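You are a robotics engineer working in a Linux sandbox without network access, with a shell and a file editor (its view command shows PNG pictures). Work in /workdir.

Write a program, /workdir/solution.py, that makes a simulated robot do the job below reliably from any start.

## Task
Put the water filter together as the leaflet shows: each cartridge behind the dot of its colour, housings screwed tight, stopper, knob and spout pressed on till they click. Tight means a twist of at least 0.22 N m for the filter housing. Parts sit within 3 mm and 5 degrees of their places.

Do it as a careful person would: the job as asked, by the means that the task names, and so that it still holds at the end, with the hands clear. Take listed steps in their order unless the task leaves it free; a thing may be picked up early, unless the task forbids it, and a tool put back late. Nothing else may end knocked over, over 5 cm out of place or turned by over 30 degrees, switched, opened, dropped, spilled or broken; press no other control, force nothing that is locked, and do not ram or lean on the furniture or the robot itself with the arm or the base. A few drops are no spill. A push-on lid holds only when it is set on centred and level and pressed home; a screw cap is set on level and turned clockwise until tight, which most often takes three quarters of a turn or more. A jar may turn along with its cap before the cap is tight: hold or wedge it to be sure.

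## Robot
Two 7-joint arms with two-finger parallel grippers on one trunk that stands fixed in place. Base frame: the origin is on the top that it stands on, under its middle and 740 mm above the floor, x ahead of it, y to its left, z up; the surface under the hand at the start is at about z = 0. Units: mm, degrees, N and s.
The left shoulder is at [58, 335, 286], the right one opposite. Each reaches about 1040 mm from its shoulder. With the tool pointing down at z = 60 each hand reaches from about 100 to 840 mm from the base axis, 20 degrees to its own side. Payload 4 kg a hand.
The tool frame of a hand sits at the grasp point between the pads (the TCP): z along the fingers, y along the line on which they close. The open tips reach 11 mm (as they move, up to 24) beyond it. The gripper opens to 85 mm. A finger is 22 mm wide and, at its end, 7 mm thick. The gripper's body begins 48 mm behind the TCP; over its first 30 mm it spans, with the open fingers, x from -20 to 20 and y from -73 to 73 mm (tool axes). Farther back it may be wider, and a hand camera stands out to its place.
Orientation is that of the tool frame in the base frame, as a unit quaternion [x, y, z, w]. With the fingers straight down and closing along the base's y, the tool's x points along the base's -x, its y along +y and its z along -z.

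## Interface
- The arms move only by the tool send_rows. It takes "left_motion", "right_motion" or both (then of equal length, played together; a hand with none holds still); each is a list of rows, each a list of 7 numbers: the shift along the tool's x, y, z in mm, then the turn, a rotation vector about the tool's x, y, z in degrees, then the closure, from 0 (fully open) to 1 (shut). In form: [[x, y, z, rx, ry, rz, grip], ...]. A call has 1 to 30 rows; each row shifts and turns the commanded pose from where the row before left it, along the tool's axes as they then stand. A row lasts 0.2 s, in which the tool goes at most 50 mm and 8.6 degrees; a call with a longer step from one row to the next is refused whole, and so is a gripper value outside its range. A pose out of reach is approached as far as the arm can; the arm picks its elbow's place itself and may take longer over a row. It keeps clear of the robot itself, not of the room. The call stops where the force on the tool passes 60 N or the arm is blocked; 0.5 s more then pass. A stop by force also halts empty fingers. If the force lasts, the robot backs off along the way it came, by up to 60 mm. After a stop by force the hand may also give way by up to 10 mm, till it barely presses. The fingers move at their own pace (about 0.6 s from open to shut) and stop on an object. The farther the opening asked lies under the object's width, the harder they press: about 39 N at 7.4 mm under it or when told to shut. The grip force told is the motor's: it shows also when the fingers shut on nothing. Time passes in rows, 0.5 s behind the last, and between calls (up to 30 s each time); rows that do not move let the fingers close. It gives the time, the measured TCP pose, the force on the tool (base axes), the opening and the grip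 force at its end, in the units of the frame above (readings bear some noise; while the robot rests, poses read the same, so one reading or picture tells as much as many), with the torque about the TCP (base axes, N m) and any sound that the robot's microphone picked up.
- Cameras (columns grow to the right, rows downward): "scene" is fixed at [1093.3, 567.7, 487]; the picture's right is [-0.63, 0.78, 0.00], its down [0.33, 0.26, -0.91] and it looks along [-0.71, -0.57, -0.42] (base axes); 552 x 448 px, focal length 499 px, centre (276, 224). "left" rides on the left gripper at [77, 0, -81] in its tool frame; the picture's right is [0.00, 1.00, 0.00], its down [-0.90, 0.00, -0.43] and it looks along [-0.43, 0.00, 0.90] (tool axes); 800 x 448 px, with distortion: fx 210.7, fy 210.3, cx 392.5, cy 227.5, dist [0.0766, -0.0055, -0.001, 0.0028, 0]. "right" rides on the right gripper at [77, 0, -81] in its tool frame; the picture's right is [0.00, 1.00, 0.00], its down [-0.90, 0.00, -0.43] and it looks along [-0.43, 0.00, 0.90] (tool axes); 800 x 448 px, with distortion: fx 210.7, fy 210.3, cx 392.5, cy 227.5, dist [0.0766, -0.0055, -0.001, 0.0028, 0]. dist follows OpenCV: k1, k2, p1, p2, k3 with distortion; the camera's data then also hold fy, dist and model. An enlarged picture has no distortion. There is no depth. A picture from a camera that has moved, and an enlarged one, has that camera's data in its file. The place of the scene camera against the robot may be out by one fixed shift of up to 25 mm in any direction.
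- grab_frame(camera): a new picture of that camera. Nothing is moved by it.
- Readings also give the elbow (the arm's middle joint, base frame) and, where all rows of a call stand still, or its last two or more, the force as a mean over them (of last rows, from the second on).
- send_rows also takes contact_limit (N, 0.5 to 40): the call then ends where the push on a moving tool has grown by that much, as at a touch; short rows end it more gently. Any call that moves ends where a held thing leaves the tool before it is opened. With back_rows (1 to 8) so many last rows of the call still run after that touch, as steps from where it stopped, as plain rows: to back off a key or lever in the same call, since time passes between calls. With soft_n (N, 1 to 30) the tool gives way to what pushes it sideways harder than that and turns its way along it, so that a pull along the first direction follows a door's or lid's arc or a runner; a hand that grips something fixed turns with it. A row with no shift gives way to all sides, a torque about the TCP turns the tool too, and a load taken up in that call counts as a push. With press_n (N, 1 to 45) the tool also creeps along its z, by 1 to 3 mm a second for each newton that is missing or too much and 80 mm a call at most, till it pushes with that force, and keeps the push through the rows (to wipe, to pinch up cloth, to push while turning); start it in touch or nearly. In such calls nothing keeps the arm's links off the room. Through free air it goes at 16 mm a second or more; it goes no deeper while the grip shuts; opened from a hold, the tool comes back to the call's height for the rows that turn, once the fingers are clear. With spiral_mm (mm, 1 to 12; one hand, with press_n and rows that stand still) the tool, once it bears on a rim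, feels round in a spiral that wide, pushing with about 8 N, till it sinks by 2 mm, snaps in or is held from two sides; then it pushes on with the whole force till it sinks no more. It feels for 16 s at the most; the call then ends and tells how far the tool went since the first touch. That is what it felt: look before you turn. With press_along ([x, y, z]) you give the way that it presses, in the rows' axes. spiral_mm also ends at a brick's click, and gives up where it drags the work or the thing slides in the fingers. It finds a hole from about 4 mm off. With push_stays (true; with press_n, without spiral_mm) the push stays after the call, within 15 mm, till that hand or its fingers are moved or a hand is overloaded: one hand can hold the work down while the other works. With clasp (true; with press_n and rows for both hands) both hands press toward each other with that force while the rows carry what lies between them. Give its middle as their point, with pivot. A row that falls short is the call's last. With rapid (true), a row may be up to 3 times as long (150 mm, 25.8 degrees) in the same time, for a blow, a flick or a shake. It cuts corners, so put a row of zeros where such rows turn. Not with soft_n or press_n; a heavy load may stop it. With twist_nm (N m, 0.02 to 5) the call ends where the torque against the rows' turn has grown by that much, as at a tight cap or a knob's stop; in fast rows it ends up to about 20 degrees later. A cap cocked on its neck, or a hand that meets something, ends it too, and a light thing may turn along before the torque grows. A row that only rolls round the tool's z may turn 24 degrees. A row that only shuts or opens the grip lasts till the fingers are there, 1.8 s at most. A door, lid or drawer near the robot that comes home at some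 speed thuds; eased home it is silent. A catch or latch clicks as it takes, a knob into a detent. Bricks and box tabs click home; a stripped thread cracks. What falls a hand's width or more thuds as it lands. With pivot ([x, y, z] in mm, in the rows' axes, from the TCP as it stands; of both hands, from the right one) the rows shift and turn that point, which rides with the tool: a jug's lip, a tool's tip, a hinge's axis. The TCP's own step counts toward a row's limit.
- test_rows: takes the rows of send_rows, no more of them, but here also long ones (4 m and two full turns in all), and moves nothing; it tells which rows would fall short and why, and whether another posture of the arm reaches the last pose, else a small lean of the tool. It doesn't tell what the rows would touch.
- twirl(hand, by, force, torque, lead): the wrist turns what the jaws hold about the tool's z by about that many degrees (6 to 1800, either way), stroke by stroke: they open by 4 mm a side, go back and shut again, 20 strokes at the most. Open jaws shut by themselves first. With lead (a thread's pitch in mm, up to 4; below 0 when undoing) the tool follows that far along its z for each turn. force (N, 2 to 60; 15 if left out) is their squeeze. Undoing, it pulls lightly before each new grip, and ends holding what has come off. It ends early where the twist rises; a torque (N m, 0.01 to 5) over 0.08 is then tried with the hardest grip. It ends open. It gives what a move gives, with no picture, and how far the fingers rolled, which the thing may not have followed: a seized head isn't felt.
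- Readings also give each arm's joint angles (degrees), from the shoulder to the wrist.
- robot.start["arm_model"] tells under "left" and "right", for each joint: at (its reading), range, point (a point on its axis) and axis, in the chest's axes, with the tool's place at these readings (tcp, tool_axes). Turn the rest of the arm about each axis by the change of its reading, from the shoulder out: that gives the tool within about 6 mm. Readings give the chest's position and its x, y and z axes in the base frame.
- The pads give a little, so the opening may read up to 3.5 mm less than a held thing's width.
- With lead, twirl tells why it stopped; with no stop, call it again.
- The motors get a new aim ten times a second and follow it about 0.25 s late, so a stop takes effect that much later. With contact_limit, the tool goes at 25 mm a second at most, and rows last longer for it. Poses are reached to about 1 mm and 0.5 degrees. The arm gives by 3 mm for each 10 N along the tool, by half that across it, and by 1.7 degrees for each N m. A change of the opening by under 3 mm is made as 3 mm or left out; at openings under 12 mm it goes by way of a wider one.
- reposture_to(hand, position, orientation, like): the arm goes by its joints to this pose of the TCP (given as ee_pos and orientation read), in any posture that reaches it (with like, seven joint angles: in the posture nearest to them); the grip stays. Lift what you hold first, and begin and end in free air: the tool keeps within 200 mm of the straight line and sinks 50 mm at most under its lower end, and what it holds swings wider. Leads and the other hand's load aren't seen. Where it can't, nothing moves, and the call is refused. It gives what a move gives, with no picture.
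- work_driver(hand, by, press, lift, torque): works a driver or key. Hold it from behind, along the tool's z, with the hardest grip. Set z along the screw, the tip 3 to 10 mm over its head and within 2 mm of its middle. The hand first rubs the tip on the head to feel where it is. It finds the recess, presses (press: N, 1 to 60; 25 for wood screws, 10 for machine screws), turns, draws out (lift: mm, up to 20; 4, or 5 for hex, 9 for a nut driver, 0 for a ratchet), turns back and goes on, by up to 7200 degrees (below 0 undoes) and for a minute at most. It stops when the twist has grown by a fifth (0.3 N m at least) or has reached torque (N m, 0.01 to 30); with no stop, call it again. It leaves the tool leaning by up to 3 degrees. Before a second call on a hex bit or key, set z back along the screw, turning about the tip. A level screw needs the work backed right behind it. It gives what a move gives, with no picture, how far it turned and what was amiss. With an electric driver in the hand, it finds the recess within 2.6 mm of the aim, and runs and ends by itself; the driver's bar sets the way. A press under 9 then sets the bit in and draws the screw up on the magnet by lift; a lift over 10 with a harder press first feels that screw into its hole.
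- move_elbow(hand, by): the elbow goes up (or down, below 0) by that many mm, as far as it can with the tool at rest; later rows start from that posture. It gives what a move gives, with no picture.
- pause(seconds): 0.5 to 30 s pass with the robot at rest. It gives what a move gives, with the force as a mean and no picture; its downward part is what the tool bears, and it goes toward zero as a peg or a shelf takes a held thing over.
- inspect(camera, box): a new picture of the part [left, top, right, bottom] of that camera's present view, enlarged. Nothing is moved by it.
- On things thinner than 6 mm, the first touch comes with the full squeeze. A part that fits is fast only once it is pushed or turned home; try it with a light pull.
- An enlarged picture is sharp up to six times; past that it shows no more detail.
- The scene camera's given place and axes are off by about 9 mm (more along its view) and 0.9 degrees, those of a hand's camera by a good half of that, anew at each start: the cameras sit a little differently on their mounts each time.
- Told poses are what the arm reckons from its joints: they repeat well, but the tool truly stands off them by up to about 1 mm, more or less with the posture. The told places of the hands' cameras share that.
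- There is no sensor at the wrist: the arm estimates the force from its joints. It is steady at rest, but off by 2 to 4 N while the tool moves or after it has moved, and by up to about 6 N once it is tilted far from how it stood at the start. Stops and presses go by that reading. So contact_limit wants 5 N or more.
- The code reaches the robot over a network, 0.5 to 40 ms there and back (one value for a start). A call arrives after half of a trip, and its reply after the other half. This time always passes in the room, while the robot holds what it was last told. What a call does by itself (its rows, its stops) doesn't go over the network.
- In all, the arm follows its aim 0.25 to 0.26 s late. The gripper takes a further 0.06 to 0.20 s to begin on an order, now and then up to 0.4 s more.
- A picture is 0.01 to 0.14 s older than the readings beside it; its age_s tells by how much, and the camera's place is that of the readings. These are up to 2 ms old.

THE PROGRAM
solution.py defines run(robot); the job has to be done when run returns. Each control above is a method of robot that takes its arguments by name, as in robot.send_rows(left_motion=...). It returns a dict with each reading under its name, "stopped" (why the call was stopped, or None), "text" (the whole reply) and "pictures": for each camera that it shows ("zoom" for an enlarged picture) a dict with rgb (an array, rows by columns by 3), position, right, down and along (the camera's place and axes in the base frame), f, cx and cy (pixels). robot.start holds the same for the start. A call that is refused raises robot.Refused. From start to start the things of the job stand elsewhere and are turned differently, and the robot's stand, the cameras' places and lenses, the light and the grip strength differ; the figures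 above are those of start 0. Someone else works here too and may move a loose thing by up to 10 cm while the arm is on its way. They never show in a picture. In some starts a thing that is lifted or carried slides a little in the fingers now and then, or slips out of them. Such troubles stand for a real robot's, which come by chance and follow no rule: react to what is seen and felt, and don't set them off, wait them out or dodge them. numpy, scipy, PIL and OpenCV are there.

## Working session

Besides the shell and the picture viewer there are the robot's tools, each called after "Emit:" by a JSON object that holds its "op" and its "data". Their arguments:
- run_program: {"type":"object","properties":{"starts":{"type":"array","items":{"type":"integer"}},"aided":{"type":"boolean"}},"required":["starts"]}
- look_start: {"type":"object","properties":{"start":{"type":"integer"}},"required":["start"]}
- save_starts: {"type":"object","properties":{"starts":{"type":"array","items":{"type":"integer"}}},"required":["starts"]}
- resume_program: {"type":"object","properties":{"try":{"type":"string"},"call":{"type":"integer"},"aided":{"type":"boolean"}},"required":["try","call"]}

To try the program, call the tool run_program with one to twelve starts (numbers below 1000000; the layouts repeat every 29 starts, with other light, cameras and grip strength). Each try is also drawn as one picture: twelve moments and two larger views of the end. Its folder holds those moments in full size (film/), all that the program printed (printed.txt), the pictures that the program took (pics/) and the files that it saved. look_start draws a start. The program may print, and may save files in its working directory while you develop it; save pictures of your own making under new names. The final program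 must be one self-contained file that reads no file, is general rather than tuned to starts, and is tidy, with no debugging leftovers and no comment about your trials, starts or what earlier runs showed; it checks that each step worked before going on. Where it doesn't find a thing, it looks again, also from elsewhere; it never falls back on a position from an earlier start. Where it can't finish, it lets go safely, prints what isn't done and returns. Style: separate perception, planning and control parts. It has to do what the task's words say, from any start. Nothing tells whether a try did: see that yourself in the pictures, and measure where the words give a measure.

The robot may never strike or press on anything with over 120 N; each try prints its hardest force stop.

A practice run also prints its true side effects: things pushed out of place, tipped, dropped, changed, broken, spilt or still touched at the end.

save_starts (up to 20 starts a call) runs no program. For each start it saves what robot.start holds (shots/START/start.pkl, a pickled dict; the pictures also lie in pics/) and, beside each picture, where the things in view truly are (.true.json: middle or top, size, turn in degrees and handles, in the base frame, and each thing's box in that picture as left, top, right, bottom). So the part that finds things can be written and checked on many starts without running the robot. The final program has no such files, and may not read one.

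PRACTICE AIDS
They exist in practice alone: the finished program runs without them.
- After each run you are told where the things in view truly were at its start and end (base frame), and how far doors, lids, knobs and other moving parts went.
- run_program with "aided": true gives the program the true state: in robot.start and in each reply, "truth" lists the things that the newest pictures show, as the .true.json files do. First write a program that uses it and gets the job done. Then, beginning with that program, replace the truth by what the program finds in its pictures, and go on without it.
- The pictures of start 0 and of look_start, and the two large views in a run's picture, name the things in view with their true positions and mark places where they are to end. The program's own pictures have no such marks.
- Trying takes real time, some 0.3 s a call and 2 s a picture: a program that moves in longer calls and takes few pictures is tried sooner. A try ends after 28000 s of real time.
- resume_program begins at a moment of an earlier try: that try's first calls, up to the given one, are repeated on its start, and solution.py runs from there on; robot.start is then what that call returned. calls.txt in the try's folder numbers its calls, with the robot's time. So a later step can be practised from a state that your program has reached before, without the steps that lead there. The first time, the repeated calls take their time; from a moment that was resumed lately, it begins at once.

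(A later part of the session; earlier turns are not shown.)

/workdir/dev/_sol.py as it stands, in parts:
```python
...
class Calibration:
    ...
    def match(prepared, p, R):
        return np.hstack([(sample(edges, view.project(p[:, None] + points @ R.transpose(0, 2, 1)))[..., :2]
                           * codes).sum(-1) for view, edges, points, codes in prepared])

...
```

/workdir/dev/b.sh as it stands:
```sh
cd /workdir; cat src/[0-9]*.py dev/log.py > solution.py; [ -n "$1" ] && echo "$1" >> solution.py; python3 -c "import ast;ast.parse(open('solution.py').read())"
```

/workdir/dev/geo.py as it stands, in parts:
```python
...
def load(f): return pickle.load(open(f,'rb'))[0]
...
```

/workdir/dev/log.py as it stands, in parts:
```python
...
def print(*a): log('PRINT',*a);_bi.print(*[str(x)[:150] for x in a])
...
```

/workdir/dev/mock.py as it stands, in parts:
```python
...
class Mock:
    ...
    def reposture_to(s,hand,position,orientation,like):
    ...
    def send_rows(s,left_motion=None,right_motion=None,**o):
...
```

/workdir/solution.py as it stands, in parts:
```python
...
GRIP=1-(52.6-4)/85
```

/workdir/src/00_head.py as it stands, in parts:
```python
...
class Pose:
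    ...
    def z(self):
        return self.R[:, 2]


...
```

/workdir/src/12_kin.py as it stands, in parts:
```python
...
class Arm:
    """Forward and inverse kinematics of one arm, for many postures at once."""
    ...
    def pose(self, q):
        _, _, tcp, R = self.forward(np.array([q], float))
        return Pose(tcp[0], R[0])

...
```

```bash
cd /workdir && cat > dev/p_slip.py <<'E'
def run(robot):
    import pickle,glob
    st=next(x['start'] for x in (pickle.load(open(f,'rb')) for f in glob.glob('/workdir/runs/031_start130/state*.pkl')) if x['start'])
    arm=Arm(st['arm_model']['left'],Pose(st["chest position"], np.array(st["chest axes"]).T))
    g=GRIP
    up=Rotation.from_quat(robot.start['left_orientation']).as_matrix()[2]
    H=lambda r:[(t['centre'],t['tilt']) for t in r.get('truth',[]) if t['name']=='filter housing' and t['centre'][0]<400]
    def show(r,tag): print(tag,r.get('time'),r.get('left_ee_pos'),r.get('left_gripper_width'),r.get('left_gripper_force'),r.get('stopped'),r.get('heard'),H(r))
    for i in range(2): show(robot.send_rows(left_motion=[[0,0,0,0,0,0,g]]),'close')
    show(robot.send_rows(left_motion=[[*(up*1.4),0,0,0,g]]*10,contact_limit=8),'lift')
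    show(robot.send_rows(left_motion=[[*(up*13),0,0,0,g]]*2),'lift')
    goal=np.array([39,45,0,120,-76,63,109.]);pose=arm.pose(goal)
    show(robot.reposture_to(hand='left',position=pose.p.tolist(),orientation=Rotation.from_matrix(pose.R).as_quat().tolist(),like=goal.tolist()),'carry')
    import time
    for i in range(6):
        print(H(robot.grab_frame(camera='scene')));time.sleep(0.4)
E
(cat src/00_head.py src/10_models.py src/12_kin.py dev/p_slip.py; echo "GRIP=1-(52.6-4)/85") > solution.py; python3 -c "import runpy;runpy.run_path('solution.py')"
```

```text
(no output)
```

Emit:
{"op": "resume_program", "data": {"try": "031_start130", "call": 389, "aided": true}}

```text
start 130: the program ran to its end; ended at 717 s after 11 calls; force stops 0; side effects: wf housing2 on the floor; picture: runs/034_start130/film.png
truly, at the start (base frame, mm): sealing ring middle [731.0, 168.0, 19.0], turned -173.0 degrees; white cartridge middle [722.0, -31.0, 44.0], turned 170.0 degrees; sealing ring middle [654.0, 158.0, 19.0], turned -173.0 degrees; black cartridge middle [753.0, -134.0, 44.0], turned -165.0 degrees; sealing ring middle [576.0, 149.0, 19.0], turned -173.0 degrees; orange cartridge middle [833.0, -3.0, 44.0], turned -161.0 degrees; filter housing middle [223.0, 18.0, 62.0], turned -148.0 degrees; filter housing middle [234.0, -150.0, 62.0], turned -175.0 degrees; filter housing middle [77.0, -127.0, 27.0], turned 55.0 degrees; filter spout middle [405.0, 181.0, 73.0], turned -178.0 degrees; drain stopper middle [492.0, 184.0, 25.0], turned -178.0 degrees; tap knob middle [439.0, 100.0, 11.0], turned 149.0 degrees; filter leaflet middle [498.0, -300.0, 133.0], turned 176.0 degrees; small block middle [457.0, 183.0, 11.0], turned -178.0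 degrees; ribbed board middle [654.0, 158.0, 9.0], turned -173.0 degrees
truly, at the end (base frame, mm): sealing ring middle [435.0, -49.0, 32.0], turned 176.0 degrees; white cartridge middle [615.0, -51.0, 88.0], turned 170.0 degrees; sealing ring middle [525.0, -51.0, 32.0], turned 173.0 degrees; black cartridge middle [525.0, -50.0, 88.0], turned -176.0 degrees; sealing ring middle [614.0, -51.0, 32.0], turned 163.0 degrees; orange cartridge middle [435.0, -51.0, 88.0], turned 94.0 degrees; filter housing middle [525.0, -50.0, 96.0], turned -118.0 degrees; filter housing middle [615.0, -50.0, 96.0], turned -42.0 degrees; filter housing middle [60.0, 117.0, -686.0], turned -54.0 degrees; filter spout middle [405.0, 181.0, 73.0], turned -178.0 degrees; drain stopper middle [570.0, 8.0, 34.0], turned 167.0 degrees; tap knob middle [365.0, 1.0, 41.0], turned 149.0 degrees; filter leaflet middle [498.0, -300.0, 133.0], turned 176.0 degrees; small block middle [458.0, 183.0, 11.0], turned -178.0 degrees
close 708.9 [93.4, -108.4, 34.2] 52.8 23.5 None None [([77.0, -126.0, 27.0], 91)]
close 709.6 [93.4, -108.4, 34.2] 52.8 22.9 None None [([77.0, -126.0, 27.0], 91)]
lift 712.1 [93.4, -108.2, 48.0] 52.8 23.4 None None [([77.0, -126.0, 41.0], 91)]
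lift 713.0 [92.6, -107.9, 74.7] 52.8 23.7 None None [([77.0, -126.0, 68.0], 91)]
carry 715.0 [158.1, -98.6, 123.3] 48.8 0.1 stopped (left hand): the held thing left the tool; the commanded pose is now the measured one None [([-6.0, -170.0, 28.0], 92)]
[([-8.0, -170.0, 28.0], 91)]
[([-67.0, -152.0, 28.0], 91)]
[([-122.0, -132.0, 28.0], 91)]
[([-184.0, -117.0, -18.0], 73)]
[([-52.0, -13.0, -598.0], 151)]
[([60.0, 117.0, -686.0], 79)]
```

```bash
cd /workdir && python3 - <<'E'
s=open('dev/p_slip.py').read()
a=s.index("    goal=np.array")
s=s[:a]+'''    goal=np.array([39,45,0,120,-76,63,109.]);now=np.array(robot.send_rows(left_motion=[[0,0,0,0,0,0,g]])['left_joint angles'])
    for q in np.linspace(now,goal,9)[1:]:
        pose=arm.pose(q);r=robot.reposture_to(hand='left',position=pose.p.tolist(),orientation=Rotation.from_matrix(pose.R).as_quat().tolist(),like=q.tolist())
        print(r['time'],r['left_ee_pos'],pose.z.round(2),r['left_contact_force'],r['left_gripper_width'],bool(r['stopped']),H(robot.grab_frame(camera='left')))
        if r['stopped']: break
    import time
    for i in range(3):
        print(H(robot.grab_frame(camera='scene')));time.sleep(0.4)
'''
open('dev/p_slip2.py','w').write(s)
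E
(cat src/00_head.py src/10_models.py src/12_kin.py dev/p_slip2.py; echo "GRIP=1.0") > solution.py
```

```text
(no output)
```

Emit:
{"op": "resume_program", "data": {"try": "031_start130", "call": 389, "aided": true}}

```text
start 130: the program ran to its end; ended at 720 s after 20 calls; force stops 0; side effects: wf housing2 on the floor; picture: runs/035_start130/film.png
truly, at the start (base frame, mm): sealing ring middle [731.0, 168.0, 19.0], turned -173.0 degrees; white cartridge middle [722.0, -31.0, 44.0], turned 170.0 degrees; sealing ring middle [654.0, 158.0, 19.0], turned -173.0 degrees; black cartridge middle [753.0, -134.0, 44.0], turned -165.0 degrees; sealing ring middle [576.0, 149.0, 19.0], turned -173.0 degrees; orange cartridge middle [833.0, -3.0, 44.0], turned -161.0 degrees; filter housing middle [223.0, 18.0, 62.0], turned -148.0 degrees; filter housing middle [234.0, -150.0, 62.0], turned -175.0 degrees; filter housing middle [77.0, -127.0, 27.0], turned 55.0 degrees; filter spout middle [405.0, 181.0, 73.0], turned -178.0 degrees; drain stopper middle [492.0, 184.0, 25.0], turned -178.0 degrees; tap knob middle [439.0, 100.0, 11.0], turned 149.0 degrees; filter leaflet middle [498.0, -300.0, 133.0], turned 176.0 degrees; small block middle [457.0, 183.0, 11.0], turned -178.0 degrees; ribbed board middle [654.0, 158.0, 9.0], turned -173.0 degrees
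truly, at the end (base frame, mm): sealing ring middle [435.0, -49.0, 32.0], turned 176.0 degrees; white cartridge middle [615.0, -51.0, 88.0], turned 170.0 degrees; sealing ring middle [525.0, -51.0, 32.0], turned 173.0 degrees; black cartridge middle [525.0, -50.0, 88.0], turned -176.0 degrees; sealing ring middle [614.0, -51.0, 32.0], turned 163.0 degrees; orange cartridge middle [435.0, -51.0, 88.0], turned 94.0 degrees; filter housing middle [525.0, -50.0, 96.0], turned -118.0 degrees; filter housing middle [615.0, -50.0, 96.0], turned -42.0 degrees; filter housing middle [-183.0, -63.0, -116.0], turned -20.0 degrees; filter spout middle [405.0, 181.0, 73.0], turned -178.0 degrees; drain stopper middle [570.0, 8.0, 34.0], turned 167.0 degrees; tap knob middle [365.0, 1.0, 41.0], turned 149.0 degrees; filter leaflet middle [498.0, -300.0, 133.0], turned 176.0 degrees; small block middle [458.0, 183.0, 11.0], turned -178.0 degrees
close 709.6 [93.5, -108.2, 34.3] 52.4 48.4 None None [([77.0, -126.0, 27.0], 91)]
close 710.3 [93.5, -108.2, 34.3] 52.4 48.0 None None [([77.0, -126.0, 27.0], 91)]
lift 712.8 [93.5, -107.9, 48.4] 52.4 48.9 None None [([77.0, -126.0, 42.0], 91)]
lift 713.7 [93.0, -107.8, 74.2] 52.4 48.2 None None [([77.0, -126.0, 67.0], 91)]
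715.3 [97.7, -102.1, 76.5] [-0.51 -0.31 -0.8 ] [0.5, -0.9, -2.3] 52.4 False [([82.0, -121.0, 71.0], 93)]
716.2 [103.4, -98.0, 80.7] [-0.55 -0.33 -0.77] [1.3, -1.4, -3.2] 52.4 False [([89.0, -118.0, 76.0], 94)]
717.1 [109.5, -96.3, 86.3] [-0.58 -0.36 -0.73] [2.0, -1.9, -1.0] 52.4 False [([96.0, -117.0, 82.0], 95)]
718.1 [116.3, -95.7, 92.5] [-0.6  -0.41 -0.69] [0.7, 0.0, -2.1] 52.4 False [([104.0, -117.0, 89.0], 97)]
719.0 [125.5, -96.6, 100.4] [-0.62 -0.45 -0.64] [0.6, -1.4, -1.2] 43.1 False [([61.0, -130.0, 52.0], 101)]
719.5 [125.6, -96.9, 100.5] [-0.63 -0.5  -0.6 ] [0.8, -2.0, -2.1] 0.0 True [([-62.0, -118.0, 28.0], 91)]
[([-66.0, -116.0, 28.0], 91)]
[([-135.0, -72.0, 27.0], 90)]
[([-183.0, -63.0, -116.0], 76)]
```

```bash
cd /workdir && sh dev/b.sh && n=$(grep -n "not where it was" runs/031_start126/log.txt | head -1 | cut -d: -f1); sed -n $((n-12)),$((n+105))p runs/031_start126/log.txt | grep -v "> plan" | cut -c1-200 | grep -v "contact_limit': 8.0} *$"
```

```text
 < plan left cost 22 gripcost 15 z[-0.97, 0.0, -0.26] open 68.6 in[ 14.6 -22.   64.8] lift[  0.   0. 130.] q[ 68.  48. -20.  81.   5.  73.  14.] to [191.1 -75.7  -0. ] cpu 2
 > regrip housing left
    #372 676s repo r [461.0, -329.1, 404.0] F[0.4, -0.3, 2.0] w49.6    [0, 12, 0, 75, 0, 93, 90] 
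    #373 679s repo r [251.8, -329.2, 753.1] F[1.9, 0.9, 0.4] w49.6    [0, -25, 0, 50, 0, 105, 90] 
  > take housing
    #374 680s send l [252.1, 328.9, 753.2] F[0.0, -1.3, 2.1] w68.7     
    #375 685s repo l [251.5, 328.5, 753.5] F[-1.1, -2.3, 1.2] w68.7    [-2, -25, 1, 50, -2, 105, 14] 
    #376 687s repo l [407.4, 23.5, 470.8] F[1.3, -0.3, 0.0] w68.7    [34, 11, -10, 66, 2, 89, 13] 
    #377 690s repo l [103.5, -114.2, 99.3] F[-0.1, -1.5, 1.1] w68.7    [68, 48, -20, 81, 5, 73, 14] 
    #378 691s send l [104.0, -114.4, 99.8] F[-0.1, -1.5, 1.2] w68.7     
   fit063 housing v1 q0.07 d[ 0.5 -0.2 -0.2] r[-0.8  0.   0.1] err[38.5 63.4  0.1] tilt 91/91
PRINT housing behind the orange dot: the housing is not where it was
> put_away
 > back_off
    #381 698s send l [134.8, -160.5, 236.5] F[-1.1, -1.0, -0.6] w68.7 {'contact_limit': 20}    
    #382 702s send l [153.5, -187.8, 320.3] F[-0.3, -1.2, -0.4] w68.7 {'contact_limit': 20}    
STATE 382
> advance housing behind the orange dot
 > seek housing
    #383 705s repo l [228.5, -47.9, 231.4] F[0.0, -2.2, 0.1] w68.7    [62, 38, -24, 77, 24, 95, 0] 
    #384 707s repo l [34.0, -134.7, 225.5] F[0.3, -0.4, 1.3] w68.7    [74, 28, -29, 89, 14, 67, 34] 
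    #385 708s send l [34.0, -134.7, 225.5] F[0.4, -0.3, 1.4] w84.7     
    #387 715s repo l [157.0, -90.7, 224.9] F[-0.4, -0.6, 0.0] w84.7    [54, 25, -33, 95, 15, 64, -91] 
    #388 716s send l [157.0, -90.7, 224.9] F[-0.5, -0.5, 0.0] w84.7     
   guesses housing [[(0.7, [50.0, -160.0, 27.0], 92), (0.5, [56.0, -144.0, 28.0], 89), (0.35, [43.0, -163.0, 43.0], 103), (0.34, [48.0, -159.0, 39.0], 109)]] cpu 4
   truth [([615.0, -50.0, 96.0], 0), ([525.0, -50.0, 96.0], 0), ([49.0, -160.0, 28.0], 91)]
    #390 722s repo l [100.4, -155.3, 205.9] F[-1.6, -1.4, 1.1] w84.7    [66, 32, -30, 86, 17, 66, -100] 
    #391 723s send l [100.2, -155.3, 206.9] F[-0.8, -1.3, 1.1] w84.7     
    #393 725s repo l [141.2, -62.9, 404.4] F[-1.0, -1.1, 0.7] w84.7    [78, 12, 0, 75, 0, 93, -99] 
    #394 735s repo l [7.8, -137.3, 206.8] F[-0.7, -0.2, -0.9] w84.7    [78, 30, -28, 90, 15, 64, 91] 
    #395 736s send l [7.8, -137.4, 206.9] F[-0.7, -0.2, -1.0] w84.7     
   fit064 housing v2 q0.64 d[-0.4  0.1 -0.9] r[ 0.1 -0.   0.2] err[ 0.9 -0.   0.1] tilt 92/91
   fit065 housing v2 q0.35 d[1.6 0.3 2.1] r[-0.3  0.   1.5] err[ 5.7 16.5 -2.2] tilt 89/91
   fit066 housing v2 q0.19 d[0.9 4.7 2.5] r[-10.7   0.    0.8] err[-5.4  0.9 12.7] tilt 93/91
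   fit067 housing v2 q0.64 d[ 2.4  3.9 11.4] r[-17.2  -0.    4.1] err[1.1 0.2 1.2] tilt 92/91
   IDENT housing q0.64 [  49.9 -160.    28.1] err[ 0.9 -0.   0.1] tilt 92/91
 < seek  cpu 7
 > audit
    #397 738s repo l [7.7, -136.5, 257.0] F[-0.9, -0.4, -0.1] w84.7    [76, 28, -31, 84, 14, 72, 90] 
    #398 741s repo l [463.7, -72.1, 245.5] F[0.6, 0.5, 0.2] w84.7    [45, 38, 0, 63, 0, 79, 115] 
    #399 743s send l [464.7, -71.4, 245.6] F[0.6, 0.0, 0.0] w84.7     
  > sits_home orange cartridge orange cartridge
   fit068 orange cartridge v1 q0.87 d[ 0.1 -0.2  0.7] r[ 0.4 -0.4  0. ] err[ 1.1 -0.5  0.7] tilt 1/0
  < sits_home True cpu 0
< advance  cpu 7
STATE 401
> advance housing behind the orange dot
 < plan none cpu 0
 < plan left cost 2 gripcost 0 z[0.0, 0.0, -1.0] open 49 in[-0. -0. 70.] lift[ 0.  0. 40.] q[ 65.  26. -12.  93.   6.  61. 116.] to [436.  -50.3  40. ] cpu 1
 < plan right cost 4 gripcost 0 z[0.0, 0.0, -1.0] open 49 in[-0. -0. 70.] lift[ 0.  0. 40.] q[ 66.  33. -25.  84.  15.  66.  86.] to [436.  -50.3  40. ] cpu 2
 < plan left cost 4 gripcost 0 z[0.0, 0.0, -1.0] open 49 in[-0. -0. 70.] lift[ 0.  0. 40.] q[ 19.  16. -56. 117.  16.  55. 112.] to [436.  -50.3  40. ] cpu 1
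 < plan left cost 35 gripcost 18 z[0.5, 0.0, -0.87] open 49 in[ -0.  -35.   60.6] lift[ 78.   0. 195.] q[ 31.  27. -75. 128.  16.  75. -29.] to [436.  -50.3  40. ] cpu 1
 < plan right cost 12 gripcost 0 z[0.0, 0.0, -1.0] open 49 in[ -0.  -0. 130.] lift[  0.   0. 130.] q[  72.   43.  -20.   53.   13.   86. -103.] to [436.  -50.3  40. ] cpu 2
 < plan left cost 19 gripcost 12 z[-1.0, 0.0, -0.0] open 68.6 in[-17.7   4.4  67.6] lift[ 0.  0. 40.] q[ 79.  47. -42.  92.  51.  64. -30.] to [130.7 164.2  -0. ] cpu 3
 > regrip housing left
  > take housing
    #402 753s send l [464.6, -71.5, 245.4] F[0.5, 0.1, 0.0] w68.7     
    #403 756s repo l [22.1, -173.8, 222.3] F[-0.2, -0.3, -0.4] w68.7    [76, 38, -47, 83, 43, 78, 115] 
    #404 764s repo l [22.9, -174.0, 102.8] F[0.7, -1.1, 0.5] w68.7    [79, 47, -42, 92, 51, 64, -30] 
    #405 765s send l [22.9, -174.0, 102.9] F[0.6, -1.1, 0.6] w68.7     
   fit069 housing v1 q0.79 d[ 0.5 -0.2  1. ] r[-0.2  0.   0. ] err[ 1.4 -0.  -0.9] tilt 91/91
    #408 766s send l [24.3, -174.2, 101.8] F[0.8, -0.7, 0.0] w68.7     
   fit070 housing v1 q0.69 d[ 0.4 -0.3  0.5] r[-1.3  0.   0.7] err[ 1.8  0.2 -1.2] tilt 90/91
   fit071 housing v2 q0.71 d[-0.3  0.  -0.5] r[ 0.8  0.  -0.5] err[ 1.5  0.2 -0.8] tilt 91/91
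    #413 773s send l [41.7, -177.5, 34.2] F[0.9, -1.7, 1.6] w51.7     
    #414 774s send l [41.7, -177.5, 34.2] F[1.0, -1.5, 1.7] w51.7     
  > lift
    #416 778s send l [41.7, -177.5, 74.0] F[1.5, -1.4, -1.1] w51.7     
  < lift True cpu 0
  > carry
PRINT housing behind the orange dot: no clear way for the left arm
> put_away
    #417 781s send l [41.1, -177.9, 81.7] F[-0.1, -0.5, -0.1] w51.7 {'contact_limit': 15}    
 > carry
PRINT Could not put it there: no way to set the housing down there
 > carry
    #418 782s repo l [39.5, -178.1, 82.4] F[-1.6, -0.9, -1.0] w51.7    [78, 48, -39, 94, 52, 59, -12] 
    #419 784s repo l [180.8, -129.2, 74.2] F[-0.6, 0.2, -1.0] w51.7    [68, 39, -24, 106, 46, 42, -12] 
    #420 785s send l [180.0, -129.7, 74.0] F[-1.1, 0.6, -0.3] w51.7     
 > lower
   fit072 housing v1 q0.73 d[-0.  -1.1 -0.2] r[ 0.  0. -0.] err[2.  0.9 0.3] tilt 91/91
   fit073 housing v1 q0.73 d[-0.  -1.1 -0.2] r[ 0.  0. -0.] err[2.  0.9 0.3] tilt 91/91
    #422 786s send l [178.4, -129.4, 73.5] F[-1.8, 0.3, -0.5] w51.7     
    #425 790s send l [179.2, -128.9, 34.0] F[-0.1, 0.2, -1.7] w51.7 {'contact_limit': 8.0} stopped in row 6 (left hand): TOUCH   
 > let_go
    #426 791s send l [179.2, -128.9, 33.9] F[0.1, -0.1, -1.3] w61.2     
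    #427 792s send l [176.8, -128.8, 45.7] F[0.7, -1.5, 0.8] w61.5     
    #428 793s send l [161.0, -123.4, 100.7] F[0.8, -2.0, -2.2] w61.5     
 > back_off
STATE 428
> advance housing behind the orange dot
 < plan none cpu 0
 < plan left cost 2 gripcost 0 z[0.0, 0.0, -1.0] open 49 in[-0. -0. 70.] lift[ 0.  0. 40.] q[ 51.  29. -34.  93.  18.  63. -14.] to [436.  -50.3  40. ] cpu 1
 < plan left cost 3 gripcost 0 z[0.0, 0.0, -1.0] open 49 in[-0. -0. 70.] lift[ 0.  0. 40.] q[ 36.  11. -33. 117.   7.  54. -14.] to [436.  -50.3  40. ] cpu 1
 < plan right cost 4 gripcost 0 z[0.0, 0.0, -1.0] open 49 in[-0. -0. 70.] lift[ 0.  0. 40.] q[ 66.  33. -25.  84.  15.  66.  86.] to [436.  -50.3  40. ] cpu 2
 < plan left cost 30 gripcost 18 z[0.5, 0.0, -0.87] open 49 in[ 17.5 -30.3  60.6] lift[18.6  0.  46.4] q[ 29.  15. -31. 124.   7.  73.  -6.] to [436.  -50.3  40. ] cpu 2
 < plan left cost 7 gripcost 0 z[0.0, 0.0, -1.0] open 49 in[-0. -0. 70.] lift[ 0.  0. 40.] q[ 26.   1. -25. 126.   1.  52.  -6.] to [436.  -50.3  40. ] cpu 1
```

```bash
cd /workdir && n=$(grep -n "a little off" runs/031_start131/log.txt | head -1 | cut -d: -f1); sed -n $((n-48)),$((n+125))p runs/031_start131/log.txt | grep -v "> plan\|to \[435" | cut -c1-190 | grep -v "contact_limit': 8.0} *$" | grep -v "send"
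```

```text
   fit094 housing v1 q0.76 d[-0.3 -0.   0.2] r[-0.2 -0.  -0.3] err[-0.1 -0.3 -1.2] tilt 90/91
   fit095 housing v2 q0.83 d[ 0.2 -0.  -0.1] r[0.1 0.  0.3] err[-0.4 -0.3 -1.1] tilt 90/91
  > lift
  < lift True cpu 0
  > carry
    #533 997s repo r [177.1, 137.5, 234.3] F[2.1, 0.4, 0.1] w51.7    [53, 19, 1, 116, 118, -44, -83] 
    #534 1000s repo r [299.8, 249.3, 74.2] F[1.1, 0.3, 0.7] w51.7    [50, 69, -2, 45, 147, -85, -58] 
  > lower
   fit096 housing v1 q0.85 d[-0.1  0.2  0.1] r[-0. -0. -0.] err[-0.1  0.3 -0.4] tilt 91/92
   fit097 housing v1 q0.85 d[-0.1  0.2  0.1] r[-0. -0. -0.] err[-0.1  0.4 -0.4] tilt 91/92
  > let_go
< advance  cpu 11
STATE 543
> advance housing behind the orange dot
 < plan none cpu 0
 < plan right cost 17 gripcost 12 z[-1.0, 0.0, -0.0] open 68.6 in[ -6.1 -17.1  67.6] lift[ 0.  0. 40.] q[ 96.  47.  41.  89. 136. -45. -54.] to [249.5 254.5   0.1] cpu 3
 > regrip housing right
  > take housing
    #545 1023s repo r [247.9, 242.3, 222.3] F[2.3, 0.3, 0.5] w68.3    [99, 39, 48, 80, 145, -60, -57] 
    #546 1024s repo r [248.0, 242.5, 102.2] F[1.1, -0.1, 1.0] w68.3    [96, 47, 41, 89, 136, -45, -54] 
   fit098 housing v1 q0.74 d[-6.9 -1.4 -0. ] r[0.4 0.  1. ] err[ 0.9 -0.5 -0.2] tilt 92/91
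PRINT housing behind the orange dot: the housing is a little off where it was
> put_away
 > back_off
STATE 549
> advance housing behind the orange dot
 < plan none cpu 0
 < plan right cost 23 gripcost 15 z[-0.97, 0.0, -0.26] open 68.6 in[-23.9 -11.4  64.8] lift[ 0.  0. 40.] q[ 68.  46. -20.  85.  47.  48.  49.] to [249.5 254.5   0.1] cpu 2
 > regrip housing right
  > take housing
    #551 1039s repo r [248.5, 241.3, 103.1] F[2.8, 0.6, 0.0] w68.3    [96, 47, 42, 89, 135, -46, 49] 
    #552 1042s repo r [282.6, 399.1, 157.0] F[1.6, -0.3, 0.4] w68.3    [82, 46, 10, 87, 92, 2, 48] 
    #553 1045s repo r [256.9, 247.6, 99.9] F[2.1, 0.2, 1.8] w68.3    [68, 46, -20, 85, 47, 48, 49] 
   fit099 housing v1 q0.69 d[-0.  -0.2  0.1] r[-0.  0.  0.] err[ 1.1 -0.6 -0.3] tilt 92/91
   fit100 housing v1 q0.66 d[0.5 0.4 0.5] r[-0.3 -0.  -0.2] err[ 0.6 -0.9 -0.8] tilt 91/91
   fit101 housing v2 q0.64 d[-0.3 -0.3 -0.3] r[ 0.4 -0.   0.1] err[ 1.  -0.7 -0.5] tilt 92/91
  > lift
  < lift True cpu 0
  > carry
    #566 1062s repo r [281.0, 259.2, 194.8] F[3.7, -1.3, 0.0] w50.7    [65, 42, -25, 75, 41, 60, 16] 
    #567 1065s repo r [223.4, 341.8, 122.0] F[1.2, -0.2, -0.1] w50.7    [59, 45, -20, 96, 25, 1, 16] 
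    #568 1069s repo r [311.1, 310.2, 187.0] F[1.5, 0.1, -2.0] w50.3    [52, 49, -17, 117, 10, -58, 16] 
    #569 1071s repo r [247.4, 246.7, 96.4] F[3.4, -0.4, -1.6] w50.3    [57, 64, -16, 129, 7, -85, 16] 
  > lower
   fit102 housing v1 q0.47 d[ 0.   0.  -0.5] r[-0.  0.  0.] err[-0.6 -1.1 -0.7] tilt 0/2
   fit103 housing v1 q0.45 d[ 0.   0.  -0.8] r[-0.  0.  0.] err[-0.6 -1.1 -1. ] tilt 0/2
  > let_go
< advance  cpu 9
STATE 578
> advance housing behind the orange dot
 > take housing
PRINT housing behind the orange dot: no clear way for the right arm
> put_away
 > back_off
STATE 579
> advance housing behind the orange dot
 > take housing
PRINT housing behind the orange dot: no clear way for the right arm
> put_away
 > back_off
STATE 580
> advance housing behind the orange dot
 > take housing
PRINT housing behind the orange dot: no clear way for the right arm
> put_away
 > back_off
STATE 581
> advance housing behind the orange dot
 > take housing
    #583 1101s repo r [181.2, 231.2, 409.1] F[3.0, -1.0, -1.4] w49.6    [58, 32, -9, 136, 24, -90, 10] 
    #584 1107s repo r [250.1, 209.8, 196.5] F[1.7, -0.4, -0.5] w49.6    [43, 30, -30, 102, 6, 24, 19] 
   fit104 housing v1 q0.68 d[ 1.3  3.  -0.8] r[-0.1  0.  -0. ] err[-0.2 -0.5 -1. ] tilt 0/0
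   fit105 housing v1 q0.62 d[ 0.1 -0.   0.2] r[ 0.1 -0.   0. ] err[-0.1 -0.5 -0.8] tilt 0/0
   fit106 housing v2 q0.65 d[-0.   0.  -0.1] r[-0.1 -0.  -0. ] err[-0.2 -0.5 -0.9] tilt 0/0
 > lift
 < lift True cpu 0
 > carry
    #597 1125s repo r [514.7, -61.6, 386.5] F[1.7, -1.3, -0.5] w32.6    [44, 12, 3, 85, 22, 61, 17] 
    #598 1130s repo r [425.2, -50.3, 296.2] F[2.9, -0.2, 0.2] w32.6    [53, 9, 0, 107, 32, 49, -70] 
 > lower
   fit107 housing v1 q0.63 d[0.4 0.  3.3] r[ 0.  0. -0.] err[-0.9 -0.2  1.7] tilt 0/1
   fit108 housing v1 q0.63 d[ 0.3 -0.1  3.4] r[0.  0.1 0. ] err[-0.8 -0.1  1.8] tilt 0/1
 > let_go
< advance  cpu 5
STATE 610
```

```bash
cd /workdir && n=$(grep -n "STATE 439\|STATE 440\|STATE 438" runs/031_start131/log.txt | head -1 | cut -d: -f1); m=$(grep -n "STATE 543" runs/031_start131/log.txt | cut -d: -f1); sed -n $n,${m}p runs/031_start131/log.txt | grep  "STATE\|regrip\|IDENT\|< plan [lr]\|PRINT\|truth\|lower" | grep -v "to \[435" | cut -c1-190; sed -n '/STATE 578/,/STATE 579/p' runs/031_start131/log.txt | cut -c1-200;  grep "#57[0-8]" runs/031_start131/log.txt | cut -c1-150; sed -n 60,107p src/12_kin.py
```

```text
STATE 439
   truth [([87.0, 206.0, 28.0], 91), ([615.0, -50.0, 96.0], 0), ([183.0, 77.0, 28.0], 91)]
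   IDENT housing q0.77 [182.8  76.9  27.9] err[-0.2 -0.1 -0.1] tilt 91/91
STATE 456
 < plan left cost 19 gripcost 11 z[-0.97, 0.0, -0.26] open 68.6 in[31.3 20.8 92.7] lift[ 0.  0. 40.] q[ 22.  19.  -9. 130. -25.  43. -88.] to [249.5 254.5   0.1] cpu 3
 > regrip housing left
  > lower
STATE 484
 < plan right cost 6 gripcost 0 z[0.0, 0.0, -1.0] open 49 in[-0. -0. 70.] lift[ 0.  0. 40.] q[ 72.  47.  -0.  54.   0.  79. 108.] to [525.  -50.1  40.1] cpu 1
 > lower
STATE 516
 < plan right cost 39 gripcost 23 z[-0.77, 0.0, 0.64] open 68.6 in[ 22.5 -40.3  52.6] lift[ 59.4   0.  148.6] q[ 62.  37.   0. 129.  75. -35. -45.] to [333.3 240.1  29.1] cpu 1
 > regrip housing right
  > lower
STATE 543
STATE 578
> advance housing behind the orange dot
 > plan housing
 < plan right cost 9 gripcost 0 z[0.0, 0.0, -1.0] open 49 in[-0. -0. 70.] lift[ 0.  0. 40.] q[ 93.  53.  55.  56. 139. -87.  25.] to [435.  -50.2  40.1] cpu 2
 > take housing
    #579 1084s send r [229.9, 181.8, 76.3] F[2.3, -0.2, -1.3] w49.6     
PRINT housing behind the orange dot: no clear way for the right arm
> put_away
 > back_off
STATE 579
    #570 1072s send r [247.7, 246.9, 98.6] F[2.7, 0.3, -2.6] w50.3     
    #572 1073s send r [248.3, 246.7, 98.2] F[2.0, 0.3, -3.0] w50.3     
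    #573 1075s send r [247.8, 246.1, 77.3] F[2.6, -0.7, -3.4] w50.3 {'contact_limit': 8.0}    
    #574 1076s send r [248.6, 246.3, 64.2] F[2.1, -0.7, -2.1] w50.3 {'contact_limit': 8.0}    
    #575 1078s send r [248.1, 246.7, 58.3] F[3.5, -1.2, 0.5] w50.3 {'contact_limit': 8.0} stopped in row 6 (right hand): TOUCH   
    #576 1079s send r [248.1, 246.8, 58.2] F[3.8, -0.3, -0.7] w61.5     
    #577 1080s send r [245.2, 236.0, 61.5] F[1.5, -0.6, -0.4] w61.5     
    #578 1081s send r [230.3, 181.3, 76.2] F[2.4, -0.1, -1.4] w61.5     
            points, axes, tcp, now = self.forward(q)
            twist = Rotation.from_matrix(R @ now.transpose(0, 2, 1)).as_rotvec()
            error = np.concatenate([p - tcp, lever * twist], 1)
            J = np.concatenate([np.cross(axes, tcp[:, None] - points), lever * axes], 2)
            step = J @ np.linalg.solve(J.transpose(0, 2, 1) @ J + 9 * np.eye(6), error[..., None])
            q = q + np.degrees(step[..., 0]).clip(-15, 15)
        return q, np.linalg.norm(error, axis=1)

    def postures(self, pose, swivels=np.arange(-75, 76, 15)):
        """Postures with the elbow above or beside the arm that reach a pose."""
        span = pose.p - self.hand * pose.z - self.shoulder
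        d = np.linalg.norm(span)
        if not abs(self.upper - self.fore) + 1 < d < self.upper + self.fore - 2:
            return np.zeros((0, 7))
        n = span / d
        along = (self.upper ** 2 - self.fore ** 2 + d * d) / (2 * d)
        up = unit(EZ - n * n[2])
        elbow = along * n + np.sqrt(self.upper ** 2 - along ** 2) * (spin(n, np.radians(swivels)) @ up)
        z = unit(elbow)
        fore = unit(span - elbow)
        bend = np.arccos(np.clip((z * fore).sum(1), -1, 1))
        x = unit(fore - z * np.cos(bend)[:, None])
        upper = np.stack([x, np.cross(z, x), z], 2)
        wrist = (upper @ spin(EY, bend)).transpose(0, 2, 1) @ pose.R @ self.tool.R.T
        q = np.concatenate([np.c_[zyz_angles(upper, a), np.degrees(bend), zyz_angles(wrist, b)]
                            for a in (1, -1) for b in (1, -1)]) * self.signs
        q = q[self.margin(q) > 0]
        if not len(q):
            return q
        q, error = self.settle(q, pose.p, pose.R)
        return q[(error < 1.5) & (self.margin(q) > 0)]

    def margin(self, q):
        """Degrees to the nearest joint limit."""
        return np.minimum(q - self.low, self.high - q).min(-1)

    def follow(self, q, start, end):
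        """Postures along a straight tool move, and whether each arm keeps up."""
        distance, angle = start.gap(end)
        steps = int(max(1, np.ceil(distance / 25), np.ceil(angle / 10)))
        path, keeps_up = [], np.ones(len(q), bool)
        for share in np.arange(1, steps + 1) / steps:
            pose = start.toward(end, share)
            q, error = self.settle(q, pose.p, pose.R)
            keeps_up &= error < 1.5
            path.append(q)
        return np.stack(path, 1), keeps_up
```

```bash
cd /workdir && cat > dev/carry.py <<'E'
import sys,re,numpy as np,collections
S=collections.defaultdict(list)
for d in sys.argv[1:]:
    kind=None;on=False
    for l in open(d+'/log.txt'):
        m=re.match(r'\s*> take (.*)',l)
        if m: kind=m[1].split()[-1]
        m=re.match(r'\s+#\d+ (\d+)s \w+ \w \[(.*?)\]',l)
        if m:
            p=np.array(eval(m[2]));t=int(m[1])
            if on: P.append(p);T.append(t)
            last,lt=p,t
        if '> carry' in l: on=True;P=[last];T=[lt]
        elif on and re.match(r'\s*(>|PRINT)',l):
            on=False;P=np.array(P);S[kind].append((np.linalg.norm(np.diff(P,axis=0),axis=1).sum(),np.linalg.norm(P[-1]-P[0]),P[:,2].max(),T[-1]-T[0],len(P)-2))
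for k,v in S.items():
    v=np.array(v);print(k,len(v),'path/direct/zmax/time/legs  median',np.median(v,0).round(),'90%',np.percentile(v,90,0).round(),'max',v.max(0).round())
E
python3 dev/carry.py runs/029_* runs/031_*; n=$(grep -n slipped runs/020_start100/log.txt | cut -d: -f1); sed -n $((n-12)),${n}p runs/020_start100/log.txt | cut -c1-170
```

```text
knob 14 path/direct/zmax/time/legs  median [157. 155. 102.   4.   1.] 90% [205. 184. 116.   4.   2.] max [295. 212. 191.   4.   2.]
stopper 14 path/direct/zmax/time/legs  median [212. 212. 100.   3.   1.] 90% [251. 248. 101.   4.   1.] max [260. 256. 102.   4.   1.]
ring 42 path/direct/zmax/time/legs  median [255. 245. 111.   4.   1.] 90% [407. 357. 161.   5.   2.] max [455. 382. 161.   7.   2.]
cartridge 42 path/direct/zmax/time/legs  median [454. 218. 272.   6.   2.] 90% [683. 420. 388.  10.   3.] max [833. 503. 405.  12.   4.]
housing 63 path/direct/zmax/time/legs  median [423. 306. 296.   6.   2.] 90% [585. 391. 404.  12.   2.] max [899. 476. 405.  16.   4.]
spout 25 path/direct/zmax/time/legs  median [140. 136. 163.   3.   1.] 90% [307. 236. 214.   6.   2.] max [1177.  254.  283.   15.    4.]
    #404 735s send l [293.1, -365.7, 33.5] F[3.8, -0.1, 0.9] w68.9 {'contact_limit': 8.0}    
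   fit073 housing v1 q0.44 d[-0.2  1.1  0.5] r[-1.7 -0.   0.1] err[-0.2 -0.2 -0. ] tilt 89/91
   fit074 housing v2 q0.54 d[ 0.3 -0.3  0.8] r[-0.1  0.  -0.1] err[-0.6 -0.1 -0.9] tilt 89/91
    #406 736s send l [294.4, -365.2, 32.2] F[0.7, -0.6, -1.4] w68.9 {'contact_limit': 8.0}    
    #407 738s send l [294.2, -365.1, 32.0] F[0.8, -0.8, -1.4] w52.4     
    #408 739s send l [294.2, -365.1, 32.0] F[0.6, -0.8, -1.1] w52.4     
  > lift
    #409 741s send l [294.4, -365.2, 45.5] F[0.2, -0.2, -3.2] w52.4 {'contact_limit': 8.0}    
    #410 742s send l [294.3, -365.3, 71.6] F[0.7, -0.8, -1.4] w52.4     
  < lift True cpu 0
  > carry
    #411 749s repo l [252.7, -347.2, 109.1] F[0.5, 1.3, 0.9] w0.0  stopped (left hand): the held thing left the tool {'stopped (left hand)': 'the held thing left the tool
PRINT housing behind the black dot: the housing slipped out of the fingers
```

```bash
cd /workdir && cat > dev/slides.py <<'E'
import sys,re,numpy as np,collections
for d in sys.argv[1:]:
    on=False;out=[];w0=None;W=[]
    for l in open(d+'/log.txt'):
        m=re.match(r'\s+#\d+ .* w([\d.]+)',l)
        if m: w=float(m[1]);W.append(w)
        if '> lift' in l: w0=w;W=[w]
        if '> lower' in l: on=True;F=[]
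        m=re.match(r'\s+fit\d+ (.*?) v1 q([\d.]+) d\[(.*?)\] r\[.*?\] (?:err\[(.*?)\])?',l)
        if on and m:
            F.append((m[1].split()[-1][:4],float(m[2]),np.array(m[3].split(),float),np.array((m[4] or '0 0 0').split(),float)))
        elif on and F:
            on=False;k,q,dd,e=max(F,key=lambda f:f[1]);s=dd[2]-e[2]
            if abs(s)>2.2 or np.abs(e[:2]).max()>2.5 or abs(W[-1]-w0)>1: out.append(f"{k} q{q} d{dd[2]} err{e.tolist()} w{w0}>{W[-1]}")
    print(d[5:],len([1 for l in open(d+'/log.txt') if 'slipped' in l]),'; '.join(out)[:700])
E
python3 dev/slides.py runs/019_* runs/020_* runs/029_* runs/031_*
```

```text
019_start100 0 
019_start103 0 
019_start109 0 
019_start114 0 
019_start88 0 
019_start90 0 
019_start91 0 
019_start92 0 
019_start98 0 
019_start99 0 
020_start100 1 
020_start103 0 cart q0.8 d-1.9 err[0.2, 1.2, 0.9] w34.7>34.5
020_start109 0 
020_start88 2 
020_start91 1 ring q0.22 d-0.0 err[-8.5, -12.0, 11.5] w8.0>4.5
020_start98 0 spou q0.6 d2.8 err[3.8, -4.0, 0.2] w21.7>21.7
020_start99 0 spou q0.44 d-0.7 err[5.5, -5.9, -3.5] w21.6>21.6
029_start103 1 spou q0.4 d-1.5 err[0.9, -3.1, 1.3] w21.6>21.6; spou q0.55 d-1.0 err[0.3, -3.0, -2.3] w21.6>21.6; spou q0.59 d-0.1 err[1.0, -3.0, -0.8] w21.6>21.6; spou q0.58 d-0.2 err[0.2, -3.0, -2.5] w21.6>22.1; spou q0.58 d0.1 err[0.7, -2.8, -1.3] w21.6>21.6; spou q0.5 d-0.2 err[0.8, -3.8, -1.3] w22.1>22.1; spou q0.56 d0.1 err[0.9, -2.8, -2.0] w21.6>21.6; spou q0.53 d-1.8 err[0.8, -3.8, -0.2] w21.6>21.6
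029_start116 0 
029_start118 0 
029_start122 0 
029_start123 0 
029_start88 0 
029_start91 0 hous q0.67 d-4.3 err[0.1, -0.1, -0.5] w33.2>32.5
031_start124 0 
031_start125 0 
031_start126 0 
031_start130 1 ring q0.66 d-0.0 err[4.9, -6.2, -7.8] w8.0>7.6
031_start131 2 hous q0.59 d-3.9 err[0.7, -0.3, -0.5] w32.6>32.3
031_start133 0 stop q0.56 d-4.0 err[0.6, 0.0, -0.4] w17.6>17.2; hous q0.5 d-1.9 err[0.5, -0.4, 3.0] w33.2>32.4
031_start134 0 
```

```bash
cd /workdir && sed "s/    for i in range(2): show(robot.send_rows(left_motion=\[\[0,0,0,0,0,0,g\]\]),'close')/    show(robot.send_rows(left_motion=[[0,0,2,0,0,0,1-68.6\/85]]*4,contact_limit=8),'deeper')\n&/" dev/p_slip2.py > dev/p_slip3.py; (cat src/00_head.py src/10_models.py src/12_kin.py dev/p_slip3.py; echo "GRIP=1.0") > solution.py; grep -n deeper solution.py
```

```text
337:    show(robot.send_rows(left_motion=[[0,0,2,0,0,0,1-68.6/85]]*4,contact_limit=8),'deeper')
```

Emit:
{"op": "resume_program", "data": {"try": "031_start130", "call": 389, "aided": true}}

```text
start 130: the program ran to its end; ended at 724 s after 25 calls; force stops 0; side effects: wf housing2 is still touched; picture: runs/036_start130/film.png
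truly, at the start (base frame, mm): sealing ring middle [731.0, 168.0, 19.0], turned -173.0 degrees; white cartridge middle [722.0, -31.0, 44.0], turned 170.0 degrees; sealing ring middle [654.0, 158.0, 19.0], turned -173.0 degrees; black cartridge middle [753.0, -134.0, 44.0], turned -165.0 degrees; sealing ring middle [576.0, 149.0, 19.0], turned -173.0 degrees; orange cartridge middle [833.0, -3.0, 44.0], turned -161.0 degrees; filter housing middle [223.0, 18.0, 62.0], turned -148.0 degrees; filter housing middle [234.0, -150.0, 62.0], turned -175.0 degrees; filter housing middle [77.0, -127.0, 27.0], turned 55.0 degrees; filter spout middle [405.0, 181.0, 73.0], turned -178.0 degrees; drain stopper middle [492.0, 184.0, 25.0], turned -178.0 degrees; tap knob middle [439.0, 100.0, 11.0], turned 149.0 degrees; filter leaflet middle [498.0, -300.0, 133.0], turned 176.0 degrees; small block middle [457.0, 183.0, 11.0], turned -178.0 degrees; ribbed board middle [654.0, 158.0, 9.0], turned -173.0 degrees
truly, at the end (base frame, mm): sealing ring middle [435.0, -49.0, 32.0], turned 176.0 degrees; white cartridge middle [615.0, -51.0, 88.0], turned 170.0 degrees; sealing ring middle [525.0, -51.0, 32.0], turned 173.0 degrees; black cartridge middle [525.0, -50.0, 88.0], turned -176.0 degrees; sealing ring middle [614.0, -51.0, 32.0], turned 163.0 degrees; orange cartridge middle [435.0, -51.0, 88.0], turned 94.0 degrees; filter housing middle [525.0, -50.0, 96.0], turned -118.0 degrees; filter housing middle [615.0, -50.0, 96.0], turned -42.0 degrees; filter housing middle [161.0, -121.0, 130.0], turned 17.0 degrees; filter spout middle [405.0, 181.0, 73.0], turned -178.0 degrees; drain stopper middle [570.0, 8.0, 34.0], turned 167.0 degrees; tap knob middle [365.0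, 1.0, 41.0], turned 149.0 degrees; filter leaflet middle [498.0, -300.0, 133.0], turned 176.0 degrees; small block middle [458.0, 183.0, 11.0], turned -178.0 degrees
deeper 709.3 [90.4, -110.4, 28.4] 68.8 0.5 None None [([77.0, -127.0, 27.0], 91)]
close 710.9 [91.4, -111.1, 29.4] 52.4 49.1 None None [([78.0, -128.0, 28.0], 91)]
close 711.6 [91.4, -111.1, 29.4] 52.4 48.3 None None [([78.0, -128.0, 28.0], 91)]
lift 714.1 [89.6, -110.0, 42.0] 52.1 48.3 None None [([76.0, -127.0, 40.0], 91)]
lift 715.0 [89.3, -109.8, 67.8] 52.1 48.0 None None [([76.0, -126.0, 66.0], 91)]
716.6 [94.2, -104.2, 70.4] [-0.51 -0.3  -0.8 ] [-0.5, -1.1, -1.3] 52.1 False [([81.0, -121.0, 69.0], 93)]
717.5 [100.2, -100.1, 75.7] [-0.55 -0.33 -0.77] [1.2, 0.0, -1.3] 52.1 False [([88.0, -118.0, 75.0], 94)]
718.5 [107.1, -98.2, 80.9] [-0.58 -0.36 -0.73] [1.9, -1.1, -1.0] 52.1 False [([96.0, -117.0, 81.0], 96)]
719.5 [115.3, -97.2, 88.9] [-0.6  -0.4  -0.69] [1.1, -1.7, -2.5] 52.1 False [([106.0, -117.0, 90.0], 97)]
720.3 [124.5, -97.0, 97.6] [-0.62 -0.45 -0.64] [1.3, -2.2, -1.9] 52.1 False [([117.0, -117.0, 99.0], 99)]
721.2 [135.6, -97.7, 106.8] [-0.63 -0.5  -0.6 ] [0.2, -1.3, -2.6] 52.1 False [([129.0, -118.0, 109.0], 100)]
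722.1 [148.8, -98.8, 116.1] [-0.63 -0.56 -0.55] [1.6, -1.8, -1.7] 52.1 False [([144.0, -120.0, 119.0], 101)]
723.0 [163.8, -100.1, 127.3] [-0.61 -0.61 -0.49] [3.3, -2.5, -2.7] 52.1 False [([161.0, -121.0, 130.0], 102)]
[([161.0, -121.0, 130.0], 102)]
[([161.0, -121.0, 130.0], 102)]
[([161.0, -121.0, 130.0], 102)]
```

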